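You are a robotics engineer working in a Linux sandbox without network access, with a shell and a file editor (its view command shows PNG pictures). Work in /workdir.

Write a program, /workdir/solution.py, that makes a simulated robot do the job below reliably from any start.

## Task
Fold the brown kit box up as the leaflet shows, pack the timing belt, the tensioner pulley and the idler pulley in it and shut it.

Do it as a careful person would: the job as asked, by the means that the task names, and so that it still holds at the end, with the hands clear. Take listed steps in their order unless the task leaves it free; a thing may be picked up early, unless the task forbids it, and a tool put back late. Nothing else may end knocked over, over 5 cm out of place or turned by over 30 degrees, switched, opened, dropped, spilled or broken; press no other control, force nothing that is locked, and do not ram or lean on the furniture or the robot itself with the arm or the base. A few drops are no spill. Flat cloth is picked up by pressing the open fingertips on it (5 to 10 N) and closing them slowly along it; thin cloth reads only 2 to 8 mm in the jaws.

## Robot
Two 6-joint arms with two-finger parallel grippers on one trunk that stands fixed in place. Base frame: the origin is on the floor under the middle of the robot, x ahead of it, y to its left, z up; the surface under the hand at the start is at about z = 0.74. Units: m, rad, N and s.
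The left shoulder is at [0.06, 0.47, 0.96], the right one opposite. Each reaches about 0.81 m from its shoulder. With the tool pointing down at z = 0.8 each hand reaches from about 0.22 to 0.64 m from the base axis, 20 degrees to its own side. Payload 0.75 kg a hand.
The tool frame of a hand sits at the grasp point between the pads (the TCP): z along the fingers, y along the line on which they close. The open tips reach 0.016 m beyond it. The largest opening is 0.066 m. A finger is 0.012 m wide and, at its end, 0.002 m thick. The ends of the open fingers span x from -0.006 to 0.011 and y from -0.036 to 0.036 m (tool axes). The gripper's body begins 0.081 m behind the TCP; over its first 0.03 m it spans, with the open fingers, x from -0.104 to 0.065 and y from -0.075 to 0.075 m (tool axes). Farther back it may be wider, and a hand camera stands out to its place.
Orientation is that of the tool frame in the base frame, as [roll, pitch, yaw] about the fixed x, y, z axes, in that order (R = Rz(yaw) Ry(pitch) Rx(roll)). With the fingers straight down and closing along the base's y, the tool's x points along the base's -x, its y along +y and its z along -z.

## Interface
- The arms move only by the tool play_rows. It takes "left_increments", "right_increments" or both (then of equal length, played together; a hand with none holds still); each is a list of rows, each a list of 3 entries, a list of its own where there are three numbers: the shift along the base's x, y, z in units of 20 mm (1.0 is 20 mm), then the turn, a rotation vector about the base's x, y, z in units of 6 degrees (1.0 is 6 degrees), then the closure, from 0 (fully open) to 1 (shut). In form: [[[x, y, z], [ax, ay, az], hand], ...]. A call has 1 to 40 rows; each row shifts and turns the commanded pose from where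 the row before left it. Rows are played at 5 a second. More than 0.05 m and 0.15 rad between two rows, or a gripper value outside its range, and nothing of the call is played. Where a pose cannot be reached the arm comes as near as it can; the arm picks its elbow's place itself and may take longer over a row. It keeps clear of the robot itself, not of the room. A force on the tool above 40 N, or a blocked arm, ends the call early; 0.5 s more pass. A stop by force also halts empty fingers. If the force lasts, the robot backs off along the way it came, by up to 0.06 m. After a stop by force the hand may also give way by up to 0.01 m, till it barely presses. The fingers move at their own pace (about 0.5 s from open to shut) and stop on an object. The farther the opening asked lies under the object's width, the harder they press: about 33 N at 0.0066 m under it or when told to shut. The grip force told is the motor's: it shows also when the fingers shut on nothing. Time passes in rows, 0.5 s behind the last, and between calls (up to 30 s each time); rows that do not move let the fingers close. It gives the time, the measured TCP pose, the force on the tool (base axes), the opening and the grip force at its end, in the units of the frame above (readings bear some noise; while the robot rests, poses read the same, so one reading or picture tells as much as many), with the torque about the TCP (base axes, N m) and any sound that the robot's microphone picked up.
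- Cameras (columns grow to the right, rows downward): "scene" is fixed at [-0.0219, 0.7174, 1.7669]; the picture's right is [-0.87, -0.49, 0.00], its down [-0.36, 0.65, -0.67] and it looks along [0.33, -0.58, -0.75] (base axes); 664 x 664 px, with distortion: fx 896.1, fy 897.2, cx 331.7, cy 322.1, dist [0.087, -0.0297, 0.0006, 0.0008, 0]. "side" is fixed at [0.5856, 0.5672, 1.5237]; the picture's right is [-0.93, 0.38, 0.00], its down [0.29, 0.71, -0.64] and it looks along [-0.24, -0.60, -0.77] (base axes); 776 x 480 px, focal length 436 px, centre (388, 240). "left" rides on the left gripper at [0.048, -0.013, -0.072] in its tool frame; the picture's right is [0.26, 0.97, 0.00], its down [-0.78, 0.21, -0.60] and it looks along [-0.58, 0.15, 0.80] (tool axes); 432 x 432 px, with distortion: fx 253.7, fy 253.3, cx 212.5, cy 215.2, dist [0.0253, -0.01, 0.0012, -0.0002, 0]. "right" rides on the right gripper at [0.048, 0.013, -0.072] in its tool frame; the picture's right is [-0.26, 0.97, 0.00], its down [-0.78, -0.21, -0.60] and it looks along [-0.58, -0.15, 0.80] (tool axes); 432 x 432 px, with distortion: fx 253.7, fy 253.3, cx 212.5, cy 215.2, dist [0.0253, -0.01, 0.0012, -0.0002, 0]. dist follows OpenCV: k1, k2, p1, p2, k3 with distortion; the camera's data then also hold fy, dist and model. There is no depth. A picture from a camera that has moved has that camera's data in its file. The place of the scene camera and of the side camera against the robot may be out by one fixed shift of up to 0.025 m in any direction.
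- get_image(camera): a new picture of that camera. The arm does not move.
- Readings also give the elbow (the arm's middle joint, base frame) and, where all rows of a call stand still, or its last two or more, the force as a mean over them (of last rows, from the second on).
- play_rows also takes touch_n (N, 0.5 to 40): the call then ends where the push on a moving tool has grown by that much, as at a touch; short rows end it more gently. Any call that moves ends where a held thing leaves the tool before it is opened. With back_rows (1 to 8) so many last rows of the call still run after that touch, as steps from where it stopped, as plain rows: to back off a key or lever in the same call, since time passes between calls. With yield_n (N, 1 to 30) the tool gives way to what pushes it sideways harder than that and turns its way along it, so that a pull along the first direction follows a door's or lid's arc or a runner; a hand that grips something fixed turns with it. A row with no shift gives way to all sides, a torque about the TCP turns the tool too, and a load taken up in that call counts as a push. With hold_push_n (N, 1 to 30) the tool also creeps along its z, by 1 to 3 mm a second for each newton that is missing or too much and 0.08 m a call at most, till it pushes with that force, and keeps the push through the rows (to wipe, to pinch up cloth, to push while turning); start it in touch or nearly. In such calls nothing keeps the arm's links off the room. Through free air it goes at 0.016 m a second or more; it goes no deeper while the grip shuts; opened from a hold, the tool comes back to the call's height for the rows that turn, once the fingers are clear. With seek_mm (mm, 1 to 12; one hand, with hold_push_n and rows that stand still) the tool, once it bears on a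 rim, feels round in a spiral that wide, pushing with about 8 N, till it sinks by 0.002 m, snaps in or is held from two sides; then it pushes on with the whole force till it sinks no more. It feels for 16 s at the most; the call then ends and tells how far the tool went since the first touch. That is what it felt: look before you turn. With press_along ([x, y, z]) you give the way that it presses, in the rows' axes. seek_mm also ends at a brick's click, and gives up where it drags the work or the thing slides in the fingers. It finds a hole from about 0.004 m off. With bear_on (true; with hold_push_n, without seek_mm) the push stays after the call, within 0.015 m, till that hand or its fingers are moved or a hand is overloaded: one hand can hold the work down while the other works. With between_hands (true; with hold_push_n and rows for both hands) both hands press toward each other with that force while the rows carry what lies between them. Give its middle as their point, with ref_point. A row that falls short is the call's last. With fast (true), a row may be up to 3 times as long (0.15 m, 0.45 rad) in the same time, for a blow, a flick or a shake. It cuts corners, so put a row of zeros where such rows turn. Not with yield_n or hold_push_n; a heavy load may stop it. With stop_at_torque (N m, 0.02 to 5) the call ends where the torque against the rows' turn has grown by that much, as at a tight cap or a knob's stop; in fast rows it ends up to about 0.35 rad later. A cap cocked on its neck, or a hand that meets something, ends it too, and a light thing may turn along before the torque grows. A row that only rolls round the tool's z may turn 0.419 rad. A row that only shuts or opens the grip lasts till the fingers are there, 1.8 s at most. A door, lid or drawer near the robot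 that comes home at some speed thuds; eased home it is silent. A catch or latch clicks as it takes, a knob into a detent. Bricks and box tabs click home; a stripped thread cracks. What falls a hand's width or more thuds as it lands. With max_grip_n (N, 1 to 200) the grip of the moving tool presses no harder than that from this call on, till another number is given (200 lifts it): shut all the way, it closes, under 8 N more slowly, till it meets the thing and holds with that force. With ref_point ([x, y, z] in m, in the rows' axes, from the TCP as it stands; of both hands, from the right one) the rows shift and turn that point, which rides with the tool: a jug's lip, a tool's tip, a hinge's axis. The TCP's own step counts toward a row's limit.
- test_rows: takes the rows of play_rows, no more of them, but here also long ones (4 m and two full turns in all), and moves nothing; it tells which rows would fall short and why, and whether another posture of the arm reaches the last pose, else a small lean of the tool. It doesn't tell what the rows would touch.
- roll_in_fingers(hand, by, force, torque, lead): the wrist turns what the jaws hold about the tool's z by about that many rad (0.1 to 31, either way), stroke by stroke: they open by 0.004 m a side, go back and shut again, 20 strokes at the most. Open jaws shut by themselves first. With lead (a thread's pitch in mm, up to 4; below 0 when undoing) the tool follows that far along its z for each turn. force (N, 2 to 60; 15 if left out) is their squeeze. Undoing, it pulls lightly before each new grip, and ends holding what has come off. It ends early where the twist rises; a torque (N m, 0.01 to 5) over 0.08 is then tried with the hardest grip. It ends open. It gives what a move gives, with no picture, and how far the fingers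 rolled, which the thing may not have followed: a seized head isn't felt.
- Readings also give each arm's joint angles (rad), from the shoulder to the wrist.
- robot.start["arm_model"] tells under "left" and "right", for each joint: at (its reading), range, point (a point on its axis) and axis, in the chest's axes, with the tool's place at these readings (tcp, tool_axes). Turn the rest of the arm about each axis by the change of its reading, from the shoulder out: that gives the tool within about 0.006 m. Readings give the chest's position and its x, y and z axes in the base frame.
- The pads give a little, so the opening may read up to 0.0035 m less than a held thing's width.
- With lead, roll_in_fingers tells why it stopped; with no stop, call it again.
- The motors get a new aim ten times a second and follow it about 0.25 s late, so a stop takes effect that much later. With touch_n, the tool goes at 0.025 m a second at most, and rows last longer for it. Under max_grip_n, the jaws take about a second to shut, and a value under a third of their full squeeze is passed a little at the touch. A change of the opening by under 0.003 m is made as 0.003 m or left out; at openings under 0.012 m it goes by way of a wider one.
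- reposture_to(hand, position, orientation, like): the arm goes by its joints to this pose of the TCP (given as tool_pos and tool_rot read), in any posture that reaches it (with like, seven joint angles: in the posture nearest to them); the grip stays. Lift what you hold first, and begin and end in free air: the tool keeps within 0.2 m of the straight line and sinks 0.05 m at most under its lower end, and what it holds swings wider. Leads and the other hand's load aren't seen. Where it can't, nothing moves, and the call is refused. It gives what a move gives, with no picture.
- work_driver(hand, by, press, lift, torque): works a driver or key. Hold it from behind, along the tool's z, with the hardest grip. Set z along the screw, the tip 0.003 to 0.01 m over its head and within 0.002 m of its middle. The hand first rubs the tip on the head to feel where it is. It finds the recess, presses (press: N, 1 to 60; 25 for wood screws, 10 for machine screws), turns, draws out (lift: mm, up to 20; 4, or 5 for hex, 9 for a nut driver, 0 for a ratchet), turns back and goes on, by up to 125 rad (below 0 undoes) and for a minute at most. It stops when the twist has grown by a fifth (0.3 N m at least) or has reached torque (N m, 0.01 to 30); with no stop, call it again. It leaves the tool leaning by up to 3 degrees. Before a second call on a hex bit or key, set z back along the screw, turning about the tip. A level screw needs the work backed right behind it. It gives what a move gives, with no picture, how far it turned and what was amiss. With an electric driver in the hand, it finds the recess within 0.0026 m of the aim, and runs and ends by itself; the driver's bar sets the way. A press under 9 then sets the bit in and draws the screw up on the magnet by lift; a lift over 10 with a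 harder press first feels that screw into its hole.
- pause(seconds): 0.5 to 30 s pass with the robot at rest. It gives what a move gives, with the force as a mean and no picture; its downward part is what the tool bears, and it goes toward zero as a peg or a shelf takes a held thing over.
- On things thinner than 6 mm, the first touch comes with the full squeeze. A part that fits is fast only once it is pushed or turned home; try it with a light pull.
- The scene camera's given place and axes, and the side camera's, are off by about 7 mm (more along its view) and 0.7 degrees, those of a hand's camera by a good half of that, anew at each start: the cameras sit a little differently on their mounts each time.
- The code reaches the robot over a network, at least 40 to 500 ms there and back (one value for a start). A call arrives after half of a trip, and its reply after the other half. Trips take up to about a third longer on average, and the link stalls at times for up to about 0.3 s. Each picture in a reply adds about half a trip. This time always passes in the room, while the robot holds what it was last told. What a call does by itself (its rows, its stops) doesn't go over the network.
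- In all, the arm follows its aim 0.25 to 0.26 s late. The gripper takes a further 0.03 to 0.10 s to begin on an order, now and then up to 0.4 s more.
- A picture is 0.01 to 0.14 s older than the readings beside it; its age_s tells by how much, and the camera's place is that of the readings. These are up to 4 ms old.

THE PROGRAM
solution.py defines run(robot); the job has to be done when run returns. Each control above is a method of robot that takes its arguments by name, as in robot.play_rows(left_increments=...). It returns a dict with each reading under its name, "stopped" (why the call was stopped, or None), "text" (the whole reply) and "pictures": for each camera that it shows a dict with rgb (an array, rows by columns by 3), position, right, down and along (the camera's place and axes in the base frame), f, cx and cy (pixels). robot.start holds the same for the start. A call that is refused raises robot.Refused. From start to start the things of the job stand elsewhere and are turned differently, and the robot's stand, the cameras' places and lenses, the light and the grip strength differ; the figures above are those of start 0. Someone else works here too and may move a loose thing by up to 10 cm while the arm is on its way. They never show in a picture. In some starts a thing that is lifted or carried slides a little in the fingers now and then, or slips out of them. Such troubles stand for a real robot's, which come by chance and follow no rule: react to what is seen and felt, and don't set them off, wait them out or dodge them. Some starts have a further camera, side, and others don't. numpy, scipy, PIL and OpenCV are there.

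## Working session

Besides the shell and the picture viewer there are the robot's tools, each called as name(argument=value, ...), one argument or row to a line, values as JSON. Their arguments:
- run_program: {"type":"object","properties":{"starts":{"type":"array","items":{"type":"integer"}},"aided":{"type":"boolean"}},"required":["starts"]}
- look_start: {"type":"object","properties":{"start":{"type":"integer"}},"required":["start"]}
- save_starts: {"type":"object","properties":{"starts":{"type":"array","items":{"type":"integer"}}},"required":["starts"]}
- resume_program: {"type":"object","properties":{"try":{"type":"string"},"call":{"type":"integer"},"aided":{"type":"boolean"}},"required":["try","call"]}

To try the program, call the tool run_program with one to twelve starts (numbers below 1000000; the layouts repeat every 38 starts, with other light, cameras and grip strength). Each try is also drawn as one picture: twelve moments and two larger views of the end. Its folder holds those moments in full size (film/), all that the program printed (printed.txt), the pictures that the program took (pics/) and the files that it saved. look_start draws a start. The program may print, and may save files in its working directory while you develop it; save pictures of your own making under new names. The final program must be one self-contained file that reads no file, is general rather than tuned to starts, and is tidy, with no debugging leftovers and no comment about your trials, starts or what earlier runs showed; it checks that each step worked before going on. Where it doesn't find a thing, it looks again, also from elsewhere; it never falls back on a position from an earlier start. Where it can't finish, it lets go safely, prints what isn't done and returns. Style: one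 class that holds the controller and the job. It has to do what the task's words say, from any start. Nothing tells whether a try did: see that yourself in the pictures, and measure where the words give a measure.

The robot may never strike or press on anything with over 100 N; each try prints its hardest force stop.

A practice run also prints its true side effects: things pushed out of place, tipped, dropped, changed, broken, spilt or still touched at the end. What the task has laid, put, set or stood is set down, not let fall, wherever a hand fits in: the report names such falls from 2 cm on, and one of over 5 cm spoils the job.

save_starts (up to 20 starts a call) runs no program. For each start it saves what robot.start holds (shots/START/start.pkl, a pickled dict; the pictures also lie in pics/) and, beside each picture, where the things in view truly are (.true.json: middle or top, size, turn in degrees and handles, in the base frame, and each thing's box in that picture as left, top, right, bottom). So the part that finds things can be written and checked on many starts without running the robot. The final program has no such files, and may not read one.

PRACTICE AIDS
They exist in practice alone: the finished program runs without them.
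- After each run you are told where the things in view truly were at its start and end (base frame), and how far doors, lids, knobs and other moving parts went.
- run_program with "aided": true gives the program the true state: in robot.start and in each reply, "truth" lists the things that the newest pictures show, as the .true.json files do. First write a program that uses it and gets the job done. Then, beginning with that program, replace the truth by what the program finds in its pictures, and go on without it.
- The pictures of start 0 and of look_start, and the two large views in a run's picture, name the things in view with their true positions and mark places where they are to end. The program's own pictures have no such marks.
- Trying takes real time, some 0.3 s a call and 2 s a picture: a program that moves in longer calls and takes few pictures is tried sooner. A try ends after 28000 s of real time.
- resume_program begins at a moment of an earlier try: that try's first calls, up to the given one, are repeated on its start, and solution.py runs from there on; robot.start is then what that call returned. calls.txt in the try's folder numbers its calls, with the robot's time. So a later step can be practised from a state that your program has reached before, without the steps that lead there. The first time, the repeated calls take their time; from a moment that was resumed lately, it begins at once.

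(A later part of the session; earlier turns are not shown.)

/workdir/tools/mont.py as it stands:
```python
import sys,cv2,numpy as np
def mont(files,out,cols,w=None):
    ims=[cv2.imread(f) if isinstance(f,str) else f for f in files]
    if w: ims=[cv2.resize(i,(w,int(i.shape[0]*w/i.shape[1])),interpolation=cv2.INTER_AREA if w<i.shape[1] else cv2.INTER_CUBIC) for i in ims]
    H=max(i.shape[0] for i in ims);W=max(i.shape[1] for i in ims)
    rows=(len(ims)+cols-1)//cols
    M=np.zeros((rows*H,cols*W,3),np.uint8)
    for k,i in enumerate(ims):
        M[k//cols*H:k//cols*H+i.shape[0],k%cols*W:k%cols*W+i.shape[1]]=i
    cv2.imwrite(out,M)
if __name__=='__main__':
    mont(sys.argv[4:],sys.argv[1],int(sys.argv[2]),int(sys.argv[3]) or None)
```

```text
truly, at the start (base frame, m): brown kit box middle [0.436, -0.037, 0.741], turned 17.0 degrees; timing belt middle [0.462, 0.484, 0.751], turned 32.0 degrees; brown kit box inside top [0.436, -0.035, 0.743], turned 17.0 degrees; tensioner pulley middle [0.693, -0.299, 0.751], turned 76.0 degrees; idler pulley middle [0.342, -0.342, 0.751], turned 65.0 degrees; brown kit box left front ear middle [0.356, -0.185, 0.741], turned to -0.0 degrees (shut 90.0, open 0.0); brown kit box front wall middle [0.471, -0.148, 0.741], turned to -0.0 degrees (shut 90.0, open 0.0); brown kit box wall top middle [0.479, -0.174, 0.741], turned to -0.0 degrees (shut 90.0, open 0.0); brown kit box inner wall middle [0.487, -0.199, 0.741], turned to 0.0 degrees (shut 90.0, open 0.0); brown kit box left side middle [0.321, -0.073, 0.741], turned to 0.0 degrees (shut 90.0, open 0.0); brown kit box left back ear middle [0.287, 0.037, 0.741], turned to 0.0 degrees (shut 90.0, open 0.0); brown kit box left lid wing middle [0.262, 0.149, 0.741],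 turned to 0.0 degrees (shut 90.0, open 0.0); brown kit box right front ear middle [0.586, -0.113, 0.741], turned to -0.0 degrees (shut 90.0, open 0.0); brown kit box back wall middle [0.402, 0.073, 0.741], turned to -0.0 degrees (shut 90.0, open 0.0); brown kit box lid middle [0.369, 0.179, 0.741], turned to 0.0 degrees (shut 90.0, open 0.0); brown kit box right side middle [0.552, -0.001, 0.741], turned to 0.0 degrees (shut 90.0, open 0.0)
truly, at the end (base frame, m): brown kit box middle [0.401, 0.007, 0.741], turned -2.0 degrees; brown kit box wall top middle [0.397, -0.082, 0.79], turned to 82.0 degrees (shut 90.0, open 0.0); brown kit box front wall middle [0.397, -0.085, 0.766], turned to 89.5 degrees (shut 90.0, open 0.0); brown kit box inner wall middle [0.397, -0.078, 0.767], turned to 97.0 degrees (shut 90.0, open 0.0); brown kit box lid middle [0.401, 0.012, 0.787], turned to 91.6 degrees (shut 90.0, open 0.0); brown kit box left lid wing middle [0.31, 0.013, 0.768], turned to 93.9 degrees (shut 90.0, open 0.0); brown kit box left side middle [0.304, 0.011, 0.766], turned to 90.3 degrees (shut 90.0, open 0.0); brown kit box right lid wing middle [0.492, 0.006, 0.768], turned to 92.7 degrees (shut 90.0, open 0.0); brown kit box right side middle [0.497, 0.003, 0.766], turned to 89.3 degrees (shut 90.0, open 0.0); brown kit box back wall middle [0.404, 0.098, 0.766], turned to 90.0 degrees (shut 90.0, open 0.0); box leaflet middle [0.753, 0.003, 0.873], turned -95.0 degrees
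truly, parts that move: brown kit box left front ear turns from 90 (shut) to 0 (open) degrees: -0 at the start, -71.5 to 139.7 on the way, 89.6 at the end; brown kit box front wall turns from 90 (shut) to 0 (open) degrees: -0 at the start, -0 to 90.6 on the way, 89.5 at the end; brown kit box wall top turns from 90 (shut) to 0 (open) degrees: -0 at the start, -0 to 98.3 on the way, 82 at the end; brown kit box inner wall turns from 90 (shut) to 0 (open) degrees: 0 at the start, 0 to 109.3 on the way, 97 at the end; brown kit box left side turns from 90 (shut) to 0 (open) degrees: 0 at the start, 0 to 158.6 on the way, 90.3 at the end; brown kit box left back ear turns from 90 (shut) to 0 (open) degrees: 0 at the start, -71.4 to 148.9 on the way, 89.6 at the end; brown kit box left lid wing turns from 90 (shut) to 0 (open) degrees: 0 at the start, -0.1 to 158.9 on the way, 93.9 at the end; brown kit box right front ear turns from 90 (shut) to 0 (open) degrees: -0 at the start, -22.9 to 139.2 on the way, 89.6 at the end
The box is folded, packed and shut.

start 1019: the program ran to its end; ended at 1191 s after 492 calls; force stops 0; side effects: none; picture: runs/098_start1019/film.png
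truly, at the start (base frame, m): brown kit box middle [0.454, -0.068, 0.741], turned -6.0 degrees; timing belt middle [0.425, 0.416, 0.751], turned 10.0 degrees; brown kit box inside top [0.454, -0.067, 0.743], turned -6.0 degrees; tensioner pulley middle [0.566, -0.381, 0.751], turned -123.0 degrees; idler pulley middle [0.348, -0.396, 0.751], turned -105.0 degrees; brown kit box left back ear middle [0.347, 0.06, 0.741], turned to 0.0 degrees (shut 90.0, open 0.0); brown kit box left front ear middle [0.321, -0.171, 0.741], turned to -0.0 degrees (shut 90.0, open 0.0); brown kit box left side middle [0.334, -0.055, 0.741], turned to 0.0 degrees (shut 90.0, open 0.0); brown kit box inner wall middle [0.435, -0.237, 0.741], turned to 0.0 degrees (shut 90.0, open 0.0); brown kit box wall top middle [0.438, -0.211, 0.741], turned to -0.0 degrees (shut 90.0, open 0.0); brown kit box front wall middle [0.441, -0.183, 0.741], turned to -0.0 degrees (shut 90.0, open 0.0); brown kit box left lid wing middle [0.37, 0.172, 0.741], turned to 0.0 degrees (shut 90.0, open 0.0); brown kit box back wall middle [0.467, 0.047, 0.741], turned to -0.0 degrees (shut 90.0, open 0.0); brown kit box lid middle [0.479, 0.157, 0.741], turned to 0.0 degrees (shut 90.0, open 0.0); brown kit box right front ear middle [0.561, -0.198, 0.741], turned to -0.0 degrees (shut 90.0, open 0.0); brown kit box right side middle [0.574, -0.082, 0.741], turned to 0.0 degrees (shut 90.0, open 0.0)
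truly, at the end (base frame, m): brown kit box wall top middle [0.393, -0.08, 0.79], turned to 81.2 degrees (shut 90.0, open 0.0); brown kit box front wall middle [0.393, -0.083, 0.766], turned to 89.5 degrees (shut 90.0, open 0.0); brown kit box inner wall middle [0.393, -0.076, 0.767], turned to 97.8 degrees (shut 90.0, open 0.0); brown kit box lid middle [0.397, 0.013, 0.787], turned to 91.6 degrees (shut 90.0, open 0.0); brown kit box left lid wing middle [0.306, 0.014, 0.768], turned to 94.8 degrees (shut 90.0, open 0.0); brown kit box left side middle [0.3, 0.012, 0.766], turned to 90.3 degrees (shut 90.0, open 0.0); brown kit box right lid wing middle [0.488, 0.007, 0.768], turned to 92.4 degrees (shut 90.0, open 0.0); brown kit box right side middle [0.493, 0.004, 0.766], turned to 89.3 degrees (shut 90.0, open 0.0); brown kit box back wall middle [0.401, 0.1, 0.766], turned to 90.0 degrees (shut 90.0, open 0.0); box leaflet middle [0.72, -0.012, 0.873], turned -96.0 degrees
truly, parts that move: brown kit box left back ear turns from 90 (shut) to 0 (open) degrees: 0 at the start, -76.5 to 146.6 on the way, 89.6 at the end; brown kit box left front ear turns from 90 (shut) to 0 (open) degrees: -0 at the start, -76.5 to 140.2 on the way, 89.6 at the end; brown kit box left side turns from 90 (shut) to 0 (open) degrees: 0 at the start, 0 to 160.2 on the way, 90.3 at the end; brown kit box inner wall turns from 90 (shut) to 0 (open) degrees: 0 at the start, 0 to 109.2 on the way, 97.8 at the end; brown kit box wall top turns from 90 (shut) to 0 (open) degrees: -0 at the start, -0.1 to 98.3 on the way, 81.2 at the end; brown kit box front wall turns from 90 (shut) to 0 (open) degrees: -0 at the start, -0 to 90.6 on the way, 89.5 at the end; brown kit box left lid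 wing turns from 90 (shut) to 0 (open) degrees: 0 at the start, -0.3 to 159.8 on the way, 94.8 at the end; brown kit box back wall turns from 90 (shut) to 0 (open) degrees: -0 at the start, -0.8 to 90.5 on the way, 90 at the end
The box is folded, packed and shut.

start 1020: the program ran to its end; ended at 1328 s after 646 calls; force stops 0; side effects: kit belt was dropped, not set down; timing belt was let fall 7 cm into its place; picture: runs/098_start1020/film.png
truly, at the start (base frame, m): brown kit box middle [0.432, -0.096, 0.741], turned 4.0 degrees; timing belt middle [0.392, 0.415, 0.751], turned 135.0 degrees; brown kit box inside top [0.432, -0.094, 0.743], turned 4.0 degrees; tensioner pulley middle [0.693, -0.211, 0.751], turned -9.0 degrees; idler pulley middle [0.418, -0.334, 0.751], turned -78.0 degrees; brown kit box left front ear middle [0.319, -0.221, 0.741], turned to -0.0 degrees (shut 90.0, open 0.0); brown kit box inner wall middle [0.442, -0.266, 0.741], turned to 0.0 degrees (shut 90.0, open 0.0); brown kit box wall top middle [0.441, -0.239, 0.741], turned to -0.0 degrees (shut 90.0, open 0.0); brown kit box front wall middle [0.439, -0.212, 0.741], turned to -0.0 degrees (shut 90.0, open 0.0); brown kit box left lid wing middle [0.307, 0.126, 0.741], turned to 0.0 degrees (shut 90.0, open 0.0); brown kit box left back ear middle [0.304, 0.011, 0.741], turned to 0.0 degrees (shut 90.0, open 0.0); brown kit box lid middle [0.418, 0.13, 0.741], turned to 0.0 degrees (shut 90.0, open 0.0); brown kit box back wall middle [0.425, 0.019, 0.741], turned to -0.0 degrees (shut 90.0, open 0.0); brown kit box left side middle [0.311, -0.104, 0.741], turned to 0.0 degrees (shut 90.0, open 0.0); brown kit box right front ear middle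 [0.559, -0.206, 0.741], turned to -0.0 degrees (shut 90.0, open 0.0); brown kit box lid flap middle [0.411, 0.235, 0.741], turned to 0.0 degrees (shut 90.0, open 0.0)
truly, at the end (base frame, m): brown kit box middle [0.391, 0.004, 0.741], turned -3.0 degrees; timing belt middle [0.367, 0.392, 0.761], turned 148.0 degrees; brown kit box inside top [0.391, 0.006, 0.743], turned -3.0 degrees; tensioner pulley middle [0.568, -0.416, 0.751], turned 18.0 degrees; idler pulley middle [0.406, -0.417, 0.751], turned -99.0 degrees; brown kit box lid flap middle [0.403, 0.25, 0.912], turned to 64.0 degrees (shut 90.0, open 0.0); brown kit box left lid wing middle [0.309, 0.189, 0.848], turned to 93.6 degrees (shut 90.0, open 0.0); brown kit box lid middle [0.401, 0.195, 0.832], turned to 6.8 degrees (shut 90.0, open 0.0); brown kit box right lid wing middle [0.491, 0.179, 0.848], turned to 92.6 degrees (shut 90.0, open 0.0); brown kit box back wall middle [0.396, 0.115, 0.756], turned to 38.1 degrees (shut 90.0, open 0.0); brown kit box left back ear middle [0.326, 0.098, 0.765], turned to 86.5 degrees (shut 90.0, open 0.0); brown kit box wall top middle [0.386, -0.084, 0.79], turned to 81.0 degrees (shut 90.0, open 0.0); compound bottle middle [0.375, 0.855, 0.79], turned -90.0 degrees; glaze bottle middle [0.305, 0.86, 0.795], turned -90.0 degrees; brown kit box front wall middle [0.386, -0.087, 0.766], turned to 89.5 degrees (shut 90.0, open 0.0); brown kit box left front ear middle [0.319, -0.08, 0.766], turned to 89.6 degrees (shut 90.0, open 0.0)
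truly, parts that move: brown kit box left front ear turns from 90 (shut) to 0 (open) degrees: -0 at the start, -75.7 to 140.3 on the way, 89.6 at the end; brown kit box inner wall turns from 90 (shut) to 0 (open) degrees: 0 at the start, 0 to 109.1 on the way, 98 at the end; brown kit box wall top turns from 90 (shut) to 0 (open) degrees: -0 at the start, -0 to 97.9 on the way, 81 at the end; brown kit box front wall turns from 90 (shut) to 0 (open) degrees: -0 at the start, -0 to 90.5 on the way, 89.5 at the end; brown kit box left lid wing turns from 90 (shut) to 0 (open) degrees: 0 at the start, 0 to 160.9 on the way, 93.6 at the end; brown kit box left back ear turns from 90 (shut) to 0 (open) degrees: 0 at the start, -75.7 to 147.8 on the way, 86.5 at the end; brown kit box lid turns from 90 (shut) to 0 (open) degrees: 0 at the start, -1.1 to 20.1 on the way, 6.8 at the end; brown kit box back wall turns from 90 (shut) to 0 (open) degrees: -0 at the start, -0.7 to 41.2 on the way, 38.1 at the end
Trouble on the way to pack the timing belt: the timing belt isn't in the jaws.
Trouble on the way to pack the timing belt: the timing belt is no longer where it was.
Trouble on the way to pack the timing belt: the timing belt is no longer where it was.
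Trouble on the way to pack the timing belt: the timing belt is no longer where it was.
Trouble on the way to pack the timing belt: the timing belt is no longer where it was.
Trouble on the way to pack the timing belt: the timing belt is no longer where it was.
Trouble on the way to pack the timing belt: the timing belt is no longer where it was.
Trouble on the way to pack the timing belt: the timing belt is no longer where it was.
Trouble on the way to pack the timing belt: the timing belt is no longer where it was.
Trouble on the way to pack the timing belt: the timing belt is no longer where it was.
Trouble on the way to pack the timing belt: the timing belt is no longer where it was.
Trouble on the way to pack the timing belt: the timing belt is no longer where it was.
Gave up: could not pack the timing belt. Not done: packing the parts; shutting the lid.

start 1021: the program ran to its end; ended at 1201 s after 570 calls; force stops 0; side effects: none; picture: runs/098_start1021/film.png
truly, at the start (base frame, m): brown kit box middle [0.441, -0.081, 0.741], turned 26.0 degrees; timing belt middle [0.644, 0.442, 0.751], turned -99.0 degrees; brown kit box inside top [0.441, -0.079, 0.743], turned 26.0 degrees; tensioner pulley middle [0.301, -0.341, 0.751], turned 129.0 degrees; idler pulley middle [0.605, -0.296, 0.751], turned -113.0 degrees; brown kit box lid middle [0.343, 0.123, 0.741], turned to 0.0 degrees (shut 90.0, open 0.0); brown kit box left lid wing middle [0.242, 0.077, 0.741], turned to 0.0 degrees (shut 90.0, open 0.0); brown kit box lid flap middle [0.296, 0.218, 0.741], turned to 0.0 degrees (shut 90.0, open 0.0); brown kit box back wall middle [0.391, 0.023, 0.741], turned to -0.0 degrees (shut 90.0, open 0.0); brown kit box right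 lid wing middle [0.441, 0.174, 0.741], turned to 0.0 degrees (shut 90.0, open 0.0); brown kit box left front ear middle [0.384, -0.239, 0.741], turned to -0.0 degrees (shut 90.0, open 0.0); brown kit box left back ear middle [0.283, -0.03, 0.741], turned to 0.0 degrees (shut 90.0, open 0.0); brown kit box left side middle [0.333, -0.133, 0.741], turned to 0.0 degrees (shut 90.0, open 0.0); brown kit box right back ear middle [0.5, 0.075, 0.741], turned to 0.0 degrees (shut 90.0, open 0.0); brown kit box front wall middle [0.492, -0.185, 0.741], turned to -0.0 degrees (shut 90.0, open 0.0); brown kit box wall top middle [0.504, -0.21, 0.741], turned to -0.0 degrees (shut 90.0, open 0.0)
truly, at the end (base frame, m): brown kit box wall top middle [0.39, -0.084, 0.79], turned to 82.1 degrees (shut 90.0, open 0.0); brown kit box front wall middle [0.39, -0.087, 0.766], turned to 89.5 degrees (shut 90.0, open 0.0); brown kit box inner wall middle [0.39, -0.08, 0.767], turned to 97.0 degrees (shut 90.0, open 0.0); brown kit box lid middle [0.394, 0.01, 0.787], turned to 91.8 degrees (shut 90.0, open 0.0); brown kit box left lid wing middle [0.302, 0.011, 0.768], turned to 89.7 degrees (shut 90.0, open 0.0); brown kit box left side middle [0.297, 0.009, 0.766], turned to 90.1 degrees (shut 90.0, open 0.0); brown kit box right lid wing middle [0.485, 0.003, 0.768], turned to 91.8 degrees (shut 90.0, open 0.0); brown kit box right side middle [0.49, 0.001, 0.766], turned to 89.3 degrees (shut 90.0, open 0.0); brown kit box back wall middle [0.397, 0.096, 0.766], turned to 89.9 degrees (shut 90.0, open 0.0); box leaflet middle [0.749, 0.063, 0.873], turned -91.0 degrees
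truly, parts that move: brown kit box lid turns from 90 (shut) to 0 (open) degrees: 0 at the start, -1.1 to 91.8 on the way, 91.8 at the end; brown kit box left lid wing turns from 90 (shut) to 0 (open) degrees: 0 at the start, 0 to 159.5 on the way, 89.7 at the end; brown kit box lid flap turns from 90 (shut) to 0 (open) degrees: 0 at the start, 0 to 111.2 on the way, 88.4 at the end; brown kit box back wall turns from 90 (shut) to 0 (open) degrees: -0 at the start, -0.4 to 90.5 on the way, 89.9 at the end; brown kit box right lid wing turns from 90 (shut) to 0 (open) degrees: 0 at the start, -0.3 to 155.9 on the way, 91.8 at the end; brown kit box left front ear turns from 90 (shut) to 0 (open) degrees: -0 at the start, -78 to 139.9 on the way, 89.6 at the end; brown kit box left back ear turns from 90 (shut) to 0 (open) degrees: 0 at the start, -78 to 146.9 on the way, 89.6 at the end; brown kit box left side turns from 90 (shut) to 0 (open) degrees: 0 at the start, 0 to 160.6 on the way, 90.1 at the end
The box is folded, packed and shut.

start 1022: the program ran to its end; ended at 1096 s after 510 calls; force stops 0; side effects: none; picture: runs/098_start1022/film.png
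truly, at the start (base frame, m): brown kit box middle [0.424, -0.199, 0.741], turned 12.0 degrees; timing belt middle [0.448, 0.366, 0.751], turned 127.0 degrees; brown kit box inside top [0.423, -0.198, 0.743], turned 12.0 degrees; tensioner pulley middle [0.529, -0.491, 0.751], turned 116.0 degrees; idler pulley middle [0.432, -0.442, 0.751], turned -100.0 degrees; brown kit box lid middle [0.375, 0.022, 0.741], turned to 0.0 degrees (shut 90.0, open 0.0); brown kit box left lid wing middle [0.266, 0.001, 0.741], turned to 0.0 degrees (shut 90.0, open 0.0); brown kit box lid flap middle [0.353, 0.125, 0.741], turned to 0.0 degrees (shut 90.0, open 0.0); brown kit box back wall middle [0.399, -0.086, 0.741], turned to -0.0 degrees (shut 90.0, open 0.0); brown kit box right lid wing middle [0.483, 0.049, 0.741], turned to 0.0 degrees (shut 90.0, open 0.0); brown kit box left back ear middle [0.281, -0.112, 0.741], turned to 0.0 degrees (shut 90.0, open 0.0); brown kit box left front ear middle [0.331, -0.34, 0.741], turned to -0.0 degrees (shut 90.0, open 0.0); brown kit box right back ear middle [0.517, -0.061, 0.741], turned to 0.0 degrees (shut 90.0, open 0.0); brown kit box inner wall middle [0.46, -0.365, 0.741], turned to 0.0 degrees (shut 90.0, open 0.0); brown kit box wall top middle [0.455, -0.339, 0.741], turned to -0.0 degrees (shut 90.0, open 0.0); brown kit box front wall middle [0.449, -0.312, 0.741], turned to -0.0 degrees (shut 90.0, open 0.0)
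truly, at the end (base frame, m): brown kit box wall top middle [0.395, -0.085, 0.79], turned to 81.5 degrees (shut 90.0, open 0.0); brown kit box front wall middle [0.395, -0.088, 0.766], turned to 89.5 degrees (shut 90.0, open 0.0); brown kit box inner wall middle [0.395, -0.081, 0.767], turned to 97.5 degrees (shut 90.0, open 0.0); brown kit box lid flap middle [0.395, -0.077, 0.767], turned to 87.8 degrees (shut 90.0, open 0.0); brown kit box lid middle [0.398, 0.01, 0.788], turned to 92.2 degrees (shut 90.0, open 0.0); brown kit box left lid wing middle [0.308, 0.01, 0.77], turned to 94.3 degrees (shut 90.0, open 0.0); brown kit box left side middle [0.302, 0.007, 0.766], turned to 90.1 degrees (shut 90.0, open 0.0); brown kit box right lid wing middle [0.489, 0.004, 0.77], turned to 95.0 degrees (shut 90.0, open 0.0); brown kit box right side middle [0.495, 0.0, 0.766], turned to 89.2 degrees (shut 90.0, open 0.0); brown kit box back wall middle [0.401, 0.096, 0.766], turned to 88.6 degrees (shut 90.0, open 0.0); box leaflet middle [0.758, 0.036, 0.873], turned -78.0 degrees
truly, parts that move: brown kit box lid turns from 90 (shut) to 0 (open) degrees: 0 at the start, -1.1 to 92.2 on the way, 92.2 at the end; brown kit box left lid wing turns from 90 (shut) to 0 (open) degrees: 0 at the start, 0 to 160.8 on the way, 94.3 at the end; brown kit box lid flap turns from 90 (shut) to 0 (open) degrees: 0 at the start, -1.4 to 111.1 on the way, 87.8 at the end; brown kit box back wall turns from 90 (shut) to 0 (open) degrees: -0 at the start, -0.5 to 90.5 on the way, 88.6 at the end; brown kit box right lid wing turns from 90 (shut) to 0 (open) degrees: 0 at the start, -0.2 to 160.5 on the way, 95 at the end; brown kit box left back ear turns from 90 (shut) to 0 (open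) degrees: 0 at the start, -69.5 to 145.5 on the way, 89.5 at the end; brown kit box left front ear turns from 90 (shut) to 0 (open) degrees: -0 at the start, -69.5 to 140 on the way, 89.6 at the end; brown kit box right back ear turns from 90 (shut) to 0 (open) degrees: 0 at the start, -8.5 to 150.9 on the way, 89.5 at the end
The box is folded, packed and shut.

start 1023: the program ran to its end; ended at 1217 s after 538 calls; force stops 0; side effects: none; picture: runs/098_start1023/film.png
truly, at the start (base frame, m): brown kit box middle [0.432, 0.006, 0.741], turned 160.0 degrees; timing belt middle [0.56, 0.5, 0.751], turned -67.0 degrees; brown kit box inside top [0.431, 0.005, 0.743], turned 160.0 degrees; tensioner pulley middle [0.455, -0.364, 0.751], turned 130.0 degrees; idler pulley middle [0.634, -0.261, 0.751], turned -114.0 degrees; brown kit box back wall middle [0.392, -0.102, 0.741], turned to -0.0 degrees (shut 90.0, open 0.0); brown kit box right front ear middle [0.359, 0.158, 0.741], turned to -0.0 degrees (shut 90.0, open 0.0); brown kit box lid middle [0.353, -0.206, 0.741], turned to 0.0 degrees (shut 90.0, open 0.0); brown kit box right back ear middle [0.279, -0.06, 0.741], turned to 0.0 degrees (shut 90.0, open 0.0); brown kit box right lid wing middle [0.248, -0.17, 0.741], turned to 0.0 degrees (shut 90.0, open 0.0); brown kit box right side middle [0.319, 0.048, 0.741], turned to 0.0 degrees (shut 90.0, open 0.0); brown kit box front wall middle [0.472, 0.115, 0.741], turned to -0.0 degrees (shut 90.0, open 0.0); brown kit box left back ear middle [0.505, -0.143, 0.741], turned to 0.0 degrees (shut 90.0, open 0.0); brown kit box left lid wing middle [0.456, -0.247, 0.741], turned to 0.0 degrees (shut 90.0, open 0.0);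 brown kit box wall top middle [0.481, 0.141, 0.741], turned to -0.0 degrees (shut 90.0, open 0.0); brown kit box lid flap middle [0.316, -0.305, 0.741], turned to 0.0 degrees (shut 90.0, open 0.0)
truly, at the end (base frame, m): brown kit box middle [0.399, -0.004, 0.741], turned -178.0 degrees; brown kit box wall top middle [0.395, 0.084, 0.79], turned to 81.3 degrees (shut 90.0, open 0.0); brown kit box front wall middle [0.395, 0.087, 0.766], turned to 89.5 degrees (shut 90.0, open 0.0); brown kit box inner wall middle [0.395, 0.08, 0.767], turned to 97.8 degrees (shut 90.0, open 0.0); brown kit box lid middle [0.399, -0.009, 0.787], turned to 91.7 degrees (shut 90.0, open 0.0); brown kit box right lid wing middle [0.308, -0.01, 0.768], turned to 94.5 degrees (shut 90.0, open 0.0); brown kit box right side middle [0.303, -0.008, 0.766], turned to 90.3 degrees (shut 90.0, open 0.0); brown kit box left lid wing middle [0.492, -0.003, 0.768], turned to 87.8 degrees (shut 90.0, open 0.0); brown kit box left side middle [0.495, 0.0, 0.766], turned to 89.3 degrees (shut 90.0, open 0.0); brown kit box back wall middle [0.403, -0.096, 0.766], turned to 89.9 degrees (shut 90.0, open 0.0); box leaflet middle [0.76, 0.083, 0.873], turned -98.0 degrees
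truly, parts that move: brown kit box back wall turns from 90 (shut) to 0 (open) degrees: -0 at the start, -0.3 to 90.5 on the way, 89.9 at the end; brown kit box right front ear turns from 90 (shut) to 0 (open) degrees: -0 at the start, -76.1 to 140.6 on the way, 89.6 at the end; brown kit box lid turns from 90 (shut) to 0 (open) degrees: 0 at the start, -1.2 to 91.7 on the way, 91.7 at the end; brown kit box right back ear turns from 90 (shut) to 0 (open) degrees: 0 at the start, -76 to 147.1 on the way, 89.6 at the end; brown kit box right lid wing turns from 90 (shut) to 0 (open) degrees: 0 at the start, 0 to 159.9 on the way, 94.5 at the end; brown kit box right side turns from 90 (shut) to 0 (open) degrees: 0 at the start, 0 to 160 on the way, 90.3 at the end; brown kit box front wall turns from 90 (shut) to 0 (open) degrees: -0 at the start, -0 to 90.5 on the way, 89.5 at the end; brown kit box left back ear turns from 90 (shut) to 0 (open) degrees: 0 at the start, -12.4 to 154.3 on the way, 89.6 at the end
The box is folded, packed and shut.
```

View /workdir/runs/098_start1020/film.png

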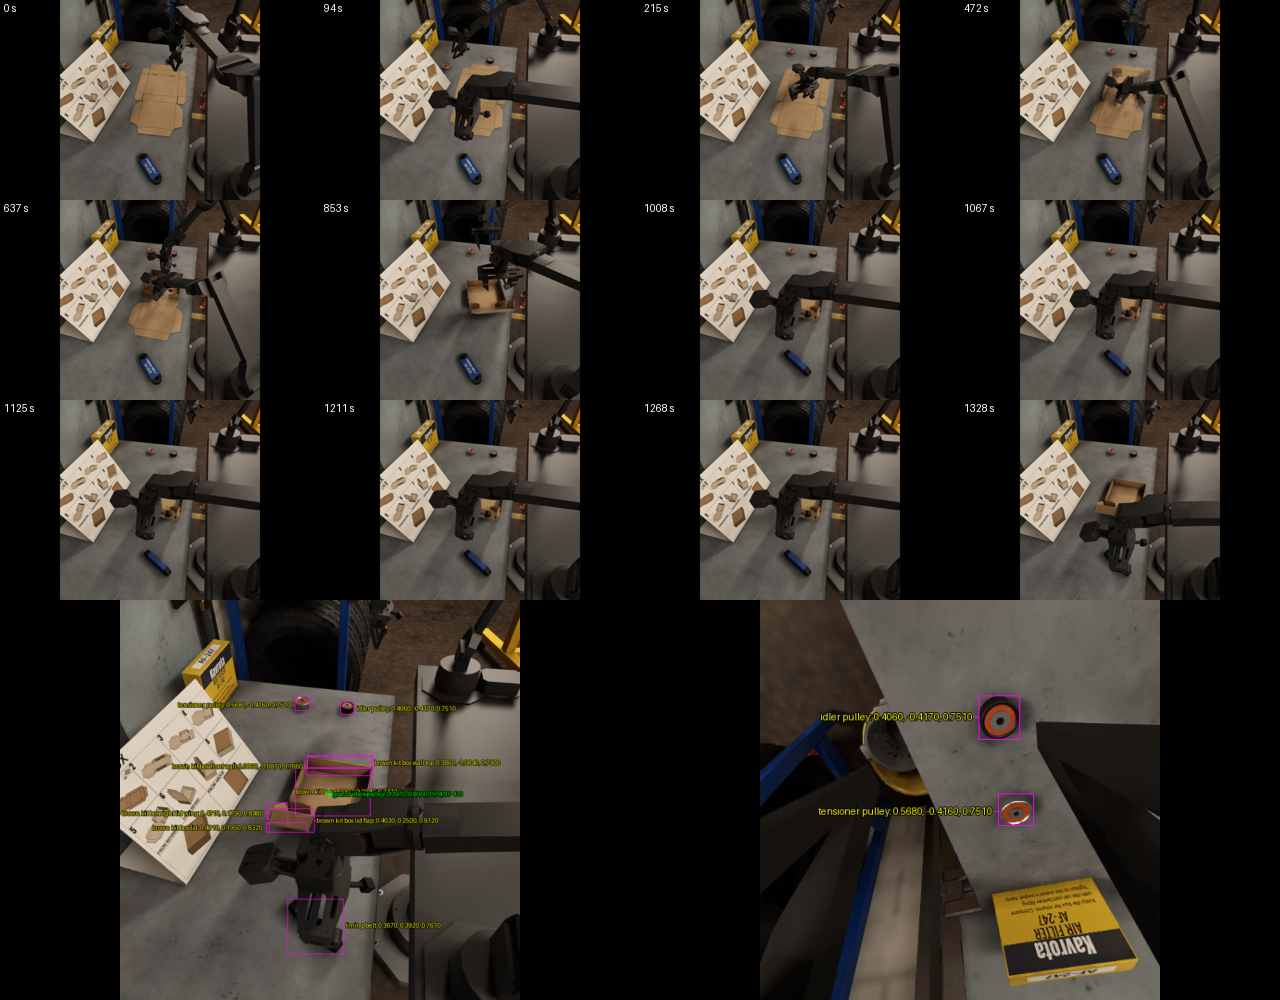

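```bash
cd /workdir && cat src/50_pack.py src/27_items.py && ls runs/098_start1020 && ls runs/098_start1020/pics | grep png | tail -150 | tr '\n' ' '
```

```text
    # ------------------------------------------------------------ handling the parts

    def grasp_axes(self, name, place):
        """Tool axes for taking a part: across the belt, or across the arm's reach for a pulley."""
        hand, point = PARTS[name].hand, np.array([*place[:2], BENCH])
        R = self.reaching(hand, point, 0 if name == BELT else 6)
        if name != BELT:
            return R
        across = rot_z(place[2]) @ V
        return tool_axes(R[:, 2], across * np.sign(across @ R[:, 1]))

    @staticmethod
    def above(place, R, height):
        """The fingertips so high above where they take a part that lies at a place."""
        return Pose(np.array([*place[:2], BENCH + 0.005 + height]) - R @ TIP, R)

    def take(self, name, place):
        """Homes in on a part with the hand's camera, and grips it; gives its place and the tool's axes."""
        part = PARTS[name]
        for distance, span in ((0.07, 0.13), (0, 0.04)):
            R = self.grasp_axes(name, place)
            self.approach(part.hand, OPENING, self.above(place, R, 0.035).drawn_back(distance))
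            score, place = self.match_part(name, self.look(part.hand), place[:2], (span, span))
            if score < 0.68:
                raise Trouble(f"the {name} is no longer where it was")
            if self.folds["back wall"] > 10 and self.room_from_lid(name, place, self.box) < 0.004:
                raise Trouble(f"the {name} lies under the lid")
        R = self.grasp_axes(name, place)
        self.move(part.hand, self.above(place, R, 0.028), self.above(place, R, 0), step=0.012)
        self.set_grip(part.hand, 0, max_grip_n=part.grip)
        self.wait(1)
        self.check_hold(name)
        return place, R

    def check_hold(self, name):
        part = PARTS[name]
        if abs(self.opening(part.hand) - part.width + 0.0015) > 0.007:
            raise Trouble(f"the {name} isn't in the jaws")

    def transfer(self, name, place, goal, closing, floor=0.0, height=0.035):
        """Carries a part to a goal at that height and sets it down there, with the jaws along a line."""
        hand = PARTS[name].hand
        place, R = self.take(name, place)
        turns = [rot_z(np.arctan2(k * closing[1], k * closing[0]) - np.arctan2(R[1, 1], R[0, 1])) @ R for k in (1, -1)]
        end = min(turns, key=lambda Q: abs(self.inverse(hand, goal + 0.06 * UP, Q)[5]))
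        try:
            self.move(hand, self.above(place, R, 0.02))
            self.set_down(name, goal, end, floor, height)
        except self.mishaps:
            self.set_down(name, place, R, 0.0, height)
            raise

    def set_down(self, name, place, R, floor, height):
        """Lifts the part in the jaws to that height, takes it to a place and lets go of it on the floor there."""
        hand = PARTS[name].hand
        self.check_hold(name)
        self.rise(hand, height / MM + 5)
        self.check_hold(name)
        self.move(hand, self.within_reach(hand, self.above(place, R, height)), self.above(place, R, min(height, 0.06)))
        self.check_hold(name)
        self.move(hand, self.above(place, R, floor + 0.006), self.above(place, R, floor), step=0.012)
        self.set_grip(hand, min(PARTS[name].width + 0.011, OPENING), max_grip_n=200)
        self.move(hand, self.above(place, R, 0.06))

    def footprint(self, name, place):
        """Points along a part's middle line; it reaches half its width beyond them."""
        reach = (PARTS[name].length - PARTS[name].width) / 2
        return np.array([*place[:2], BENCH]) + np.outer(np.linspace(-reach, reach, 5), rot_z(place[2]) @ U)

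    def clearance(self, name, place, box):
        """How far a part at a place is from the flat blank in that pose."""
        outline = self.world(OUTLINE, box)
        inside = max(cv2.pointPolygonTest(outline[:, :2].astype(np.float32), tuple(point[:2]), True)
                     for point in self.footprint(name, place))
        return -inside - PARTS[name].width / 2

    def is_awkward(self, name, place):
        """Whether a part lies so far away, or so near the lid, that it can't go straight into the box."""
        return (self.lean_for(PARTS[name].hand, place) > (4 if name == BELT else 16)
                or self.room_from_lid(name, place, self.packing_pose()) < 0.026)

    def room_from_lid(self, name, place, box):
        """How far the gripper's body stays from the raised lid of a box in that pose, in taking a part."""
        if PARTS[name].hand == self.front:
            return np.inf
        pose = self.above(place, self.grasp_axes(name, place), 0)
        body = pose.p + np.array([(x, y, -0.1) for x in (-0.104, 0.065) for y in (-0.08, 0.08)]) @ pose.R.T
        return ((body - self.world((0, 254, 0), box)) @ self.box_axes(box[2]) @ V).min()

    def is_in_the_way(self, name, place):
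        end, half = self.bench_pose(), PARTS[name].width / 2
        u, v, _ = ((self.footprint(name, place) - [*end[:2], BENCH]) @ self.box_axes(end[2])).T
        return (np.any((np.abs(u) < 0.185 + half) & (v > -0.255 - half) & (v < 0.375 + half))
                or min(self.clearance(name, place, box) for box in blend([self.box, end], 8)) < 0.008)

    def set_aside(self, name, places):
        """Moves a part to the nearest free spot at its hand's end of the bench.  A far pulley is taken with the
        tool leant outward; that lean is turned aside on the way, lest the wrist straighten."""
        m = np.sign(SHOULDER[PARTS[name].hand][1])
        farthest = max(m * place[1] for place in places.values())
        spots = [np.array([x, m * y, 0]) for x in np.arange(0.40 if name == BELT else 0.34, 0.59, 0.02)
                 for y in (0.41, 0.43, np.clip(farthest, 0.43, 0.5))]

        def cost(spot):
            room = min([np.linalg.norm(spot[:2] - place[:2]) - 0.095
                        for other, place in places.items() if other != name]
                       + [self.clearance(name, spot, self.box) - 0.025, 0.0])
            return np.linalg.norm(spot[:2] - places[name][:2]) - 30 * room

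        spot = min(spots, key=cost)
        askew = 50 if name != BELT and self.lean_for(PARTS[name].hand, places[name]) > 16 else 0
        self.transfer(name, places[name], np.array([*spot[:2], BENCH]), rot_z(np.radians(askew)) @ V)
        places[name] = spot

    def clear_bench(self):
        """Sets the parts aside that are in the way of the blank, or awkward to reach."""
        places = {name: self.find_part(name) for name in PARTS}
        for name in PARTS:
            if self.is_in_the_way(name, places[name]) or self.is_awkward(name, places[name]):
                self.set_aside(name, places)

    def is_inside(self, name, place):
        u, v, _ = np.abs(self.local(self.footprint(name, place))).max(0) + PARTS[name].width / 2 / MM
        return u < 92 and v < 92

    def count_parts(self):
        """Looks into the box and notes which parts lie in it."""
        picture = self.look_inside()
        matches = {name: self.match_part(name, picture, self.box[:2], (0.08, 0.08)) for name in PARTS}
        self.packed = {name for name, (score, place) in matches.items() if score > 0.6 and self.is_inside(name, place)}

    def put_in(self, name, place):
        """Puts a part in the box: the belt in the half on the robot's left, the pulleys in the other."""
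        hand = PARTS[name].hand
        goal = self.world(({BELT: 0, TENSIONER: -38, IDLER: 40}[name], 38 if hand == self.back else -32, 0))
        self.transfer(name, place, goal, self.heading(V if name == BELT else U), CARD * MM,
                      0.225 if hand == self.back else 0.075)
        score, place = self.match_part(name, self.look(hand), goal[:2], (0.05, 0.05))
        if score < 0.6 or not self.is_inside(name, place):
            raise Trouble(f"the {name} isn't in the box")
        self.packed.add(name)

    def pack(self, name):
        """Does what is next to get a part into the box, by where the two lie."""
        hand = PARTS[name].hand
        self.park("left" if hand == "right" else "right")
        place = self.find_part(name)
        if self.is_inside(name, place):
            self.packed.add(name)
        elif self.room_from_lid(name, place, self.box) < 0.014:
            self.shift_box(self.posed(0.40, np.clip(self.sense * place[1] - 0.42, -0.16, 0.01), -2))
        elif self.is_awkward(name, place):
            neighbours = [other for other in PARTS if PARTS[other].hand == hand and other not in {name, *self.packed}]
            self.set_aside(name, {name: place, **{other: self.find_part(other) for other in neighbours}})
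        elif not self.is_at(self.packing_pose(), 2):
            self.shift_box(self.packing_pose())
        else:
            self.put_in(name, place)

    # ------------------------------------------------------------ finding the parts

    def match_part(self, name, picture, centre, span):
        """The best match for a part's colour and shape, seen from above, in a region: (score, (x, y, yaw))."""
        cell, half = 0.0015, 42
        xs, ys = (c + cell * np.arange(-int(s / cell) - half, int(s / cell) + half + 1) for c, s in zip(centre, span))
        plane = np.stack([*np.meshgrid(xs, ys), np.full((len(ys), len(xs)), BENCH + PART_HEIGHT)], -1)
        r, g, b = (self.sample(self.colours(picture)[2], self.project(picture, plane), 0) + 10).transpose(2, 0, 1)
        x, y = np.meshgrid(*[cell * np.arange(-half, half + 1)] * 2)

        def scores(tint, depth):
            shape, near = np.clip(0.5 + depth / cell, 0, 1).astype(np.float32), (depth > -0.011).astype(np.float32)
            shape = (shape - shape.sum() / near.sum()) * near
            total, squares = (cv2.matchTemplate(t, near, cv2.TM_CCORR) for t in (tint, tint ** 2))
            spread = np.maximum(squares - total ** 2 / near.sum(), 0.012 * near.sum())
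            return cv2.matchTemplate(tint, shape, cv2.TM_CCORR) / np.sqrt(spread * (shape ** 2).sum())

        if name == BELT:
            blue = cv2.morphologyEx(np.clip(2 * np.log(b / r) - 0.2, 0, 1), cv2.MORPH_CLOSE, np.ones((7, 7)))

            def sleeve(yaw):
                along, across = x * np.cos(yaw) + y * np.sin(yaw), y * np.cos(yaw) - x * np.sin(yaw)
                score = scores(blue, np.minimum(SLEEVE / 2 - np.abs(along), PARTS[BELT].width / 2 - np.abs(across)))
                row, column = np.unravel_index(score.argmax(), score.shape)
                return score[row, column], (xs[column + half], ys[row + half], yaw)

            yaw = max(map(sleeve, np.radians(np.arange(-90, 90, 12))))[1][2]
            return max(map(sleeve, yaw + np.radians(np.arange(-8, 9, 2))))

        radius = np.hypot(x, y)
        orange = np.clip((np.log(r / g) - 0.4 * np.abs(np.log(g / b)) - 0.08) / 0.45, 0, 1)
        score = scores(orange, np.minimum(RING[1] - radius, radius - RING[0]))
        for _ in range(3):
            row, column = np.unravel_index(score.argmax(), score.shape)
            window = np.s_[row:row + 2 * half + 1, column:column + 2 * half + 1]
            ring = (0.2 * r + 0.8 * g)[window][np.abs(radius - 0.016) < 0.001]
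            rim = r[window][np.abs(radius - 0.022) < 0.001]
            black_rim = np.median(rim) < 1.11 * np.median(ring)
            if black_rim == (name == IDLER):
                return score[row, column], (xs[column + half], ys[row + half], 0.0)
            cv2.circle(score, (int(column), int(row)), 26, 0, -1)
        return 0.0, (*centre, 0.0)

    def find_part(self, name):
        """Where a part lies, as the cameras see it from afar; its hand looks from more places if need be."""
        hand = PARTS[name].hand
        m = np.sign(SHOULDER[hand][1])
        for x, y, z, roll in SEARCH:
            self.rise(hand, self.safe_height(hand))
            self.gap[hand] = OPENING
            self.go(hand, Pose(np.array([x, m * y, z]), rot_z(-m * roll) @ tool_axes((0.15, 0, -1), V)))
            for camera in (hand, *self.fixed):
                score, place = self.match_part(name, self.look(camera), (0.5, m * 0.27), (0.28, 0.41))
                if score > (0.74 if camera == hand else 0.7):
                    return np.array(place)
        if self.locked:
            score, place = self.match_part(name, self.look_inside(), self.box[:2], (0.08, 0.08))
            if score > 0.7:
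                return np.array(place)
        raise Trouble(f"the {name} isn't to be seen")

    def look_inside(self):
        """A picture from above of the open box's floor, which its walls and lid hide from other places."""
        self.park(self.back)
        self.rise(self.front, 150)
        view = self.within_reach(self.front, self.at((0, -50, 170), self.stance(-V, 0, -10)))
        self.approach(self.front, OPENING, view)
        return self.look(self.front)
calls.txt
film
film.png
pics
printed.txt
solution.py
146_scene.png 148_right.png 149_left.png 150_scene.png 151_side.png 167_right.png 168_scene.png 169_side.png 179_right.png 180_scene.png 181_side.png 192_right.png 193_scene.png 194_side.png 205_right.png 206_scene.png 207_side.png 217_right.png 218_scene.png 219_side.png 230_right.png 231_scene.png 232_side.png 246_right.png 247_scene.png 248_side.png 261_right.png 262_scene.png 263_side.png 274_left.png 275_scene.png 276_side.png 283_left.png 284_scene.png 285_side.png 302_right.png 303_left.png 304_scene.png 305_side.png 328_right.png 329_scene.png 330_side.png 350_right.png 351_left.png 352_scene.png 353_side.png 370_right.png 371_left.png 372_scene.png 373_side.png 390_right.png 391_left.png 392_scene.png 393_side.png 408_right.png 409_left.png 410_scene.png 411_side.png 428_right.png 429_left.png 430_scene.png 431_side.png 447_right.png 448_left.png 449_scene.png 450_side.png 453_left.png 455_left.png 457_left.png 473_right.png 474_left.png 475_scene.png 476_side.png 479_left.png 480_scene.png 482_left.png 492_right.png 493_left.png 494_scene.png 495_side.png 498_left.png 499_scene.png 501_left.png 511_right.png 512_left.png 513_scene.png 514_side.png 517_left.png 518_scene.png 520_left.png 530_right.png 531_left.png 532_scene.png 533_side.png 536_left.png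 537_scene.png 539_left.png 549_right.png 550_left.png 551_scene.png 552_side.png 555_left.png 556_scene.png 558_left.png 568_right.png 569_left.png 570_scene.png 571_side.png 574_left.png 575_scene.png 577_left.png 587_right.png 588_left.png 589_scene.png 590_side.png 593_left.png 594_scene.png 596_left.png 606_right.png 607_left.png 608_scene.png 609_side.png 612_left.png 613_scene.png 615_left.png 625_right.png 626_left.png 627_scene.png 628_side.png 631_left.png 632_scene.png 634_left.png 644_right.png 645_left.png 646_scene.png 647_side.png 650_left.png 651_scene.png 653_left.png 663_right.png 664_left.png 665_scene.png 666_side.png 669_left.png 670_scene.png 672_left.png 682_right.png 683_left.png 684_scene.png 685_side.png 
```

```bash
cd /workdir && head -3 runs/098_start1020/calls.txt; awk '$1>=425 && $1<=470' runs/098_start1020/calls.txt | cut -c1-260; cd runs/098_start1020/pics; python3 /workdir/tools/mont.py /workdir/v/a.png 4 1400 453_left.png 455_left.png 457_left.png 474_left.png 475_scene.png 479_left.png 482_left.png 501_left.png
```

```text
1 2.1 s reposture_to
2 3.6 s reposture_to
3 4.7 s play_rows
425 992.8 s reposture_to
426 993.9 s play_rows
427 997.8 s play_rows
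428 998.0 s get_image
429 998.2 s get_image
430 998.5 s get_image
431 998.8 s get_image
432 1003.8 s play_rows
433 1007.8 s play_rows
434 1008.0 s get_image
435 1008.5 s get_image
436 1010.6 s play_rows
437 1010.8 s get_image
438 1012.2 s play_rows
439 1014.1 s play_rows
440 1015.4 s play_rows
441 1017.3 s play_rows
442 1019.2 s play_rows
443 1020.6 s reposture_to
444 1021.8 s reposture_to
445 1022.9 s play_rows
446 1026.8 s play_rows
447 1027.0 s get_image
448 1027.2 s get_image
449 1027.5 s get_image
450 1027.8 s get_image
451 1032.8 s play_rows
452 1036.9 s play_rows
453 1037.0 s get_image
454 1037.5 s get_image
455 1039.6 s play_rows
456 1039.8 s get_image
457 1041.3 s play_rows
458 1043.2 s play_rows
459 1044.5 s play_rows
460 1046.4 s play_rows
461 1048.3 s play_rows
462 1049.7 s reposture_to
463 1050.8 s reposture_to
464 1052.0 s play_rows
465 1055.9 s play_rows
466 1056.0 s get_image
467 1056.3 s get_image
468 1056.6 s get_image
469 1056.9 s get_image
470 1062.1 s play_rows
```

View /workdir/v/a.png

```text
read_image /workdir/v/a.png failed: ret.returncode=1, ret.stderr=b'convert: the picture is 5600x2800 pixels; each side may be at most 4096\n'
```

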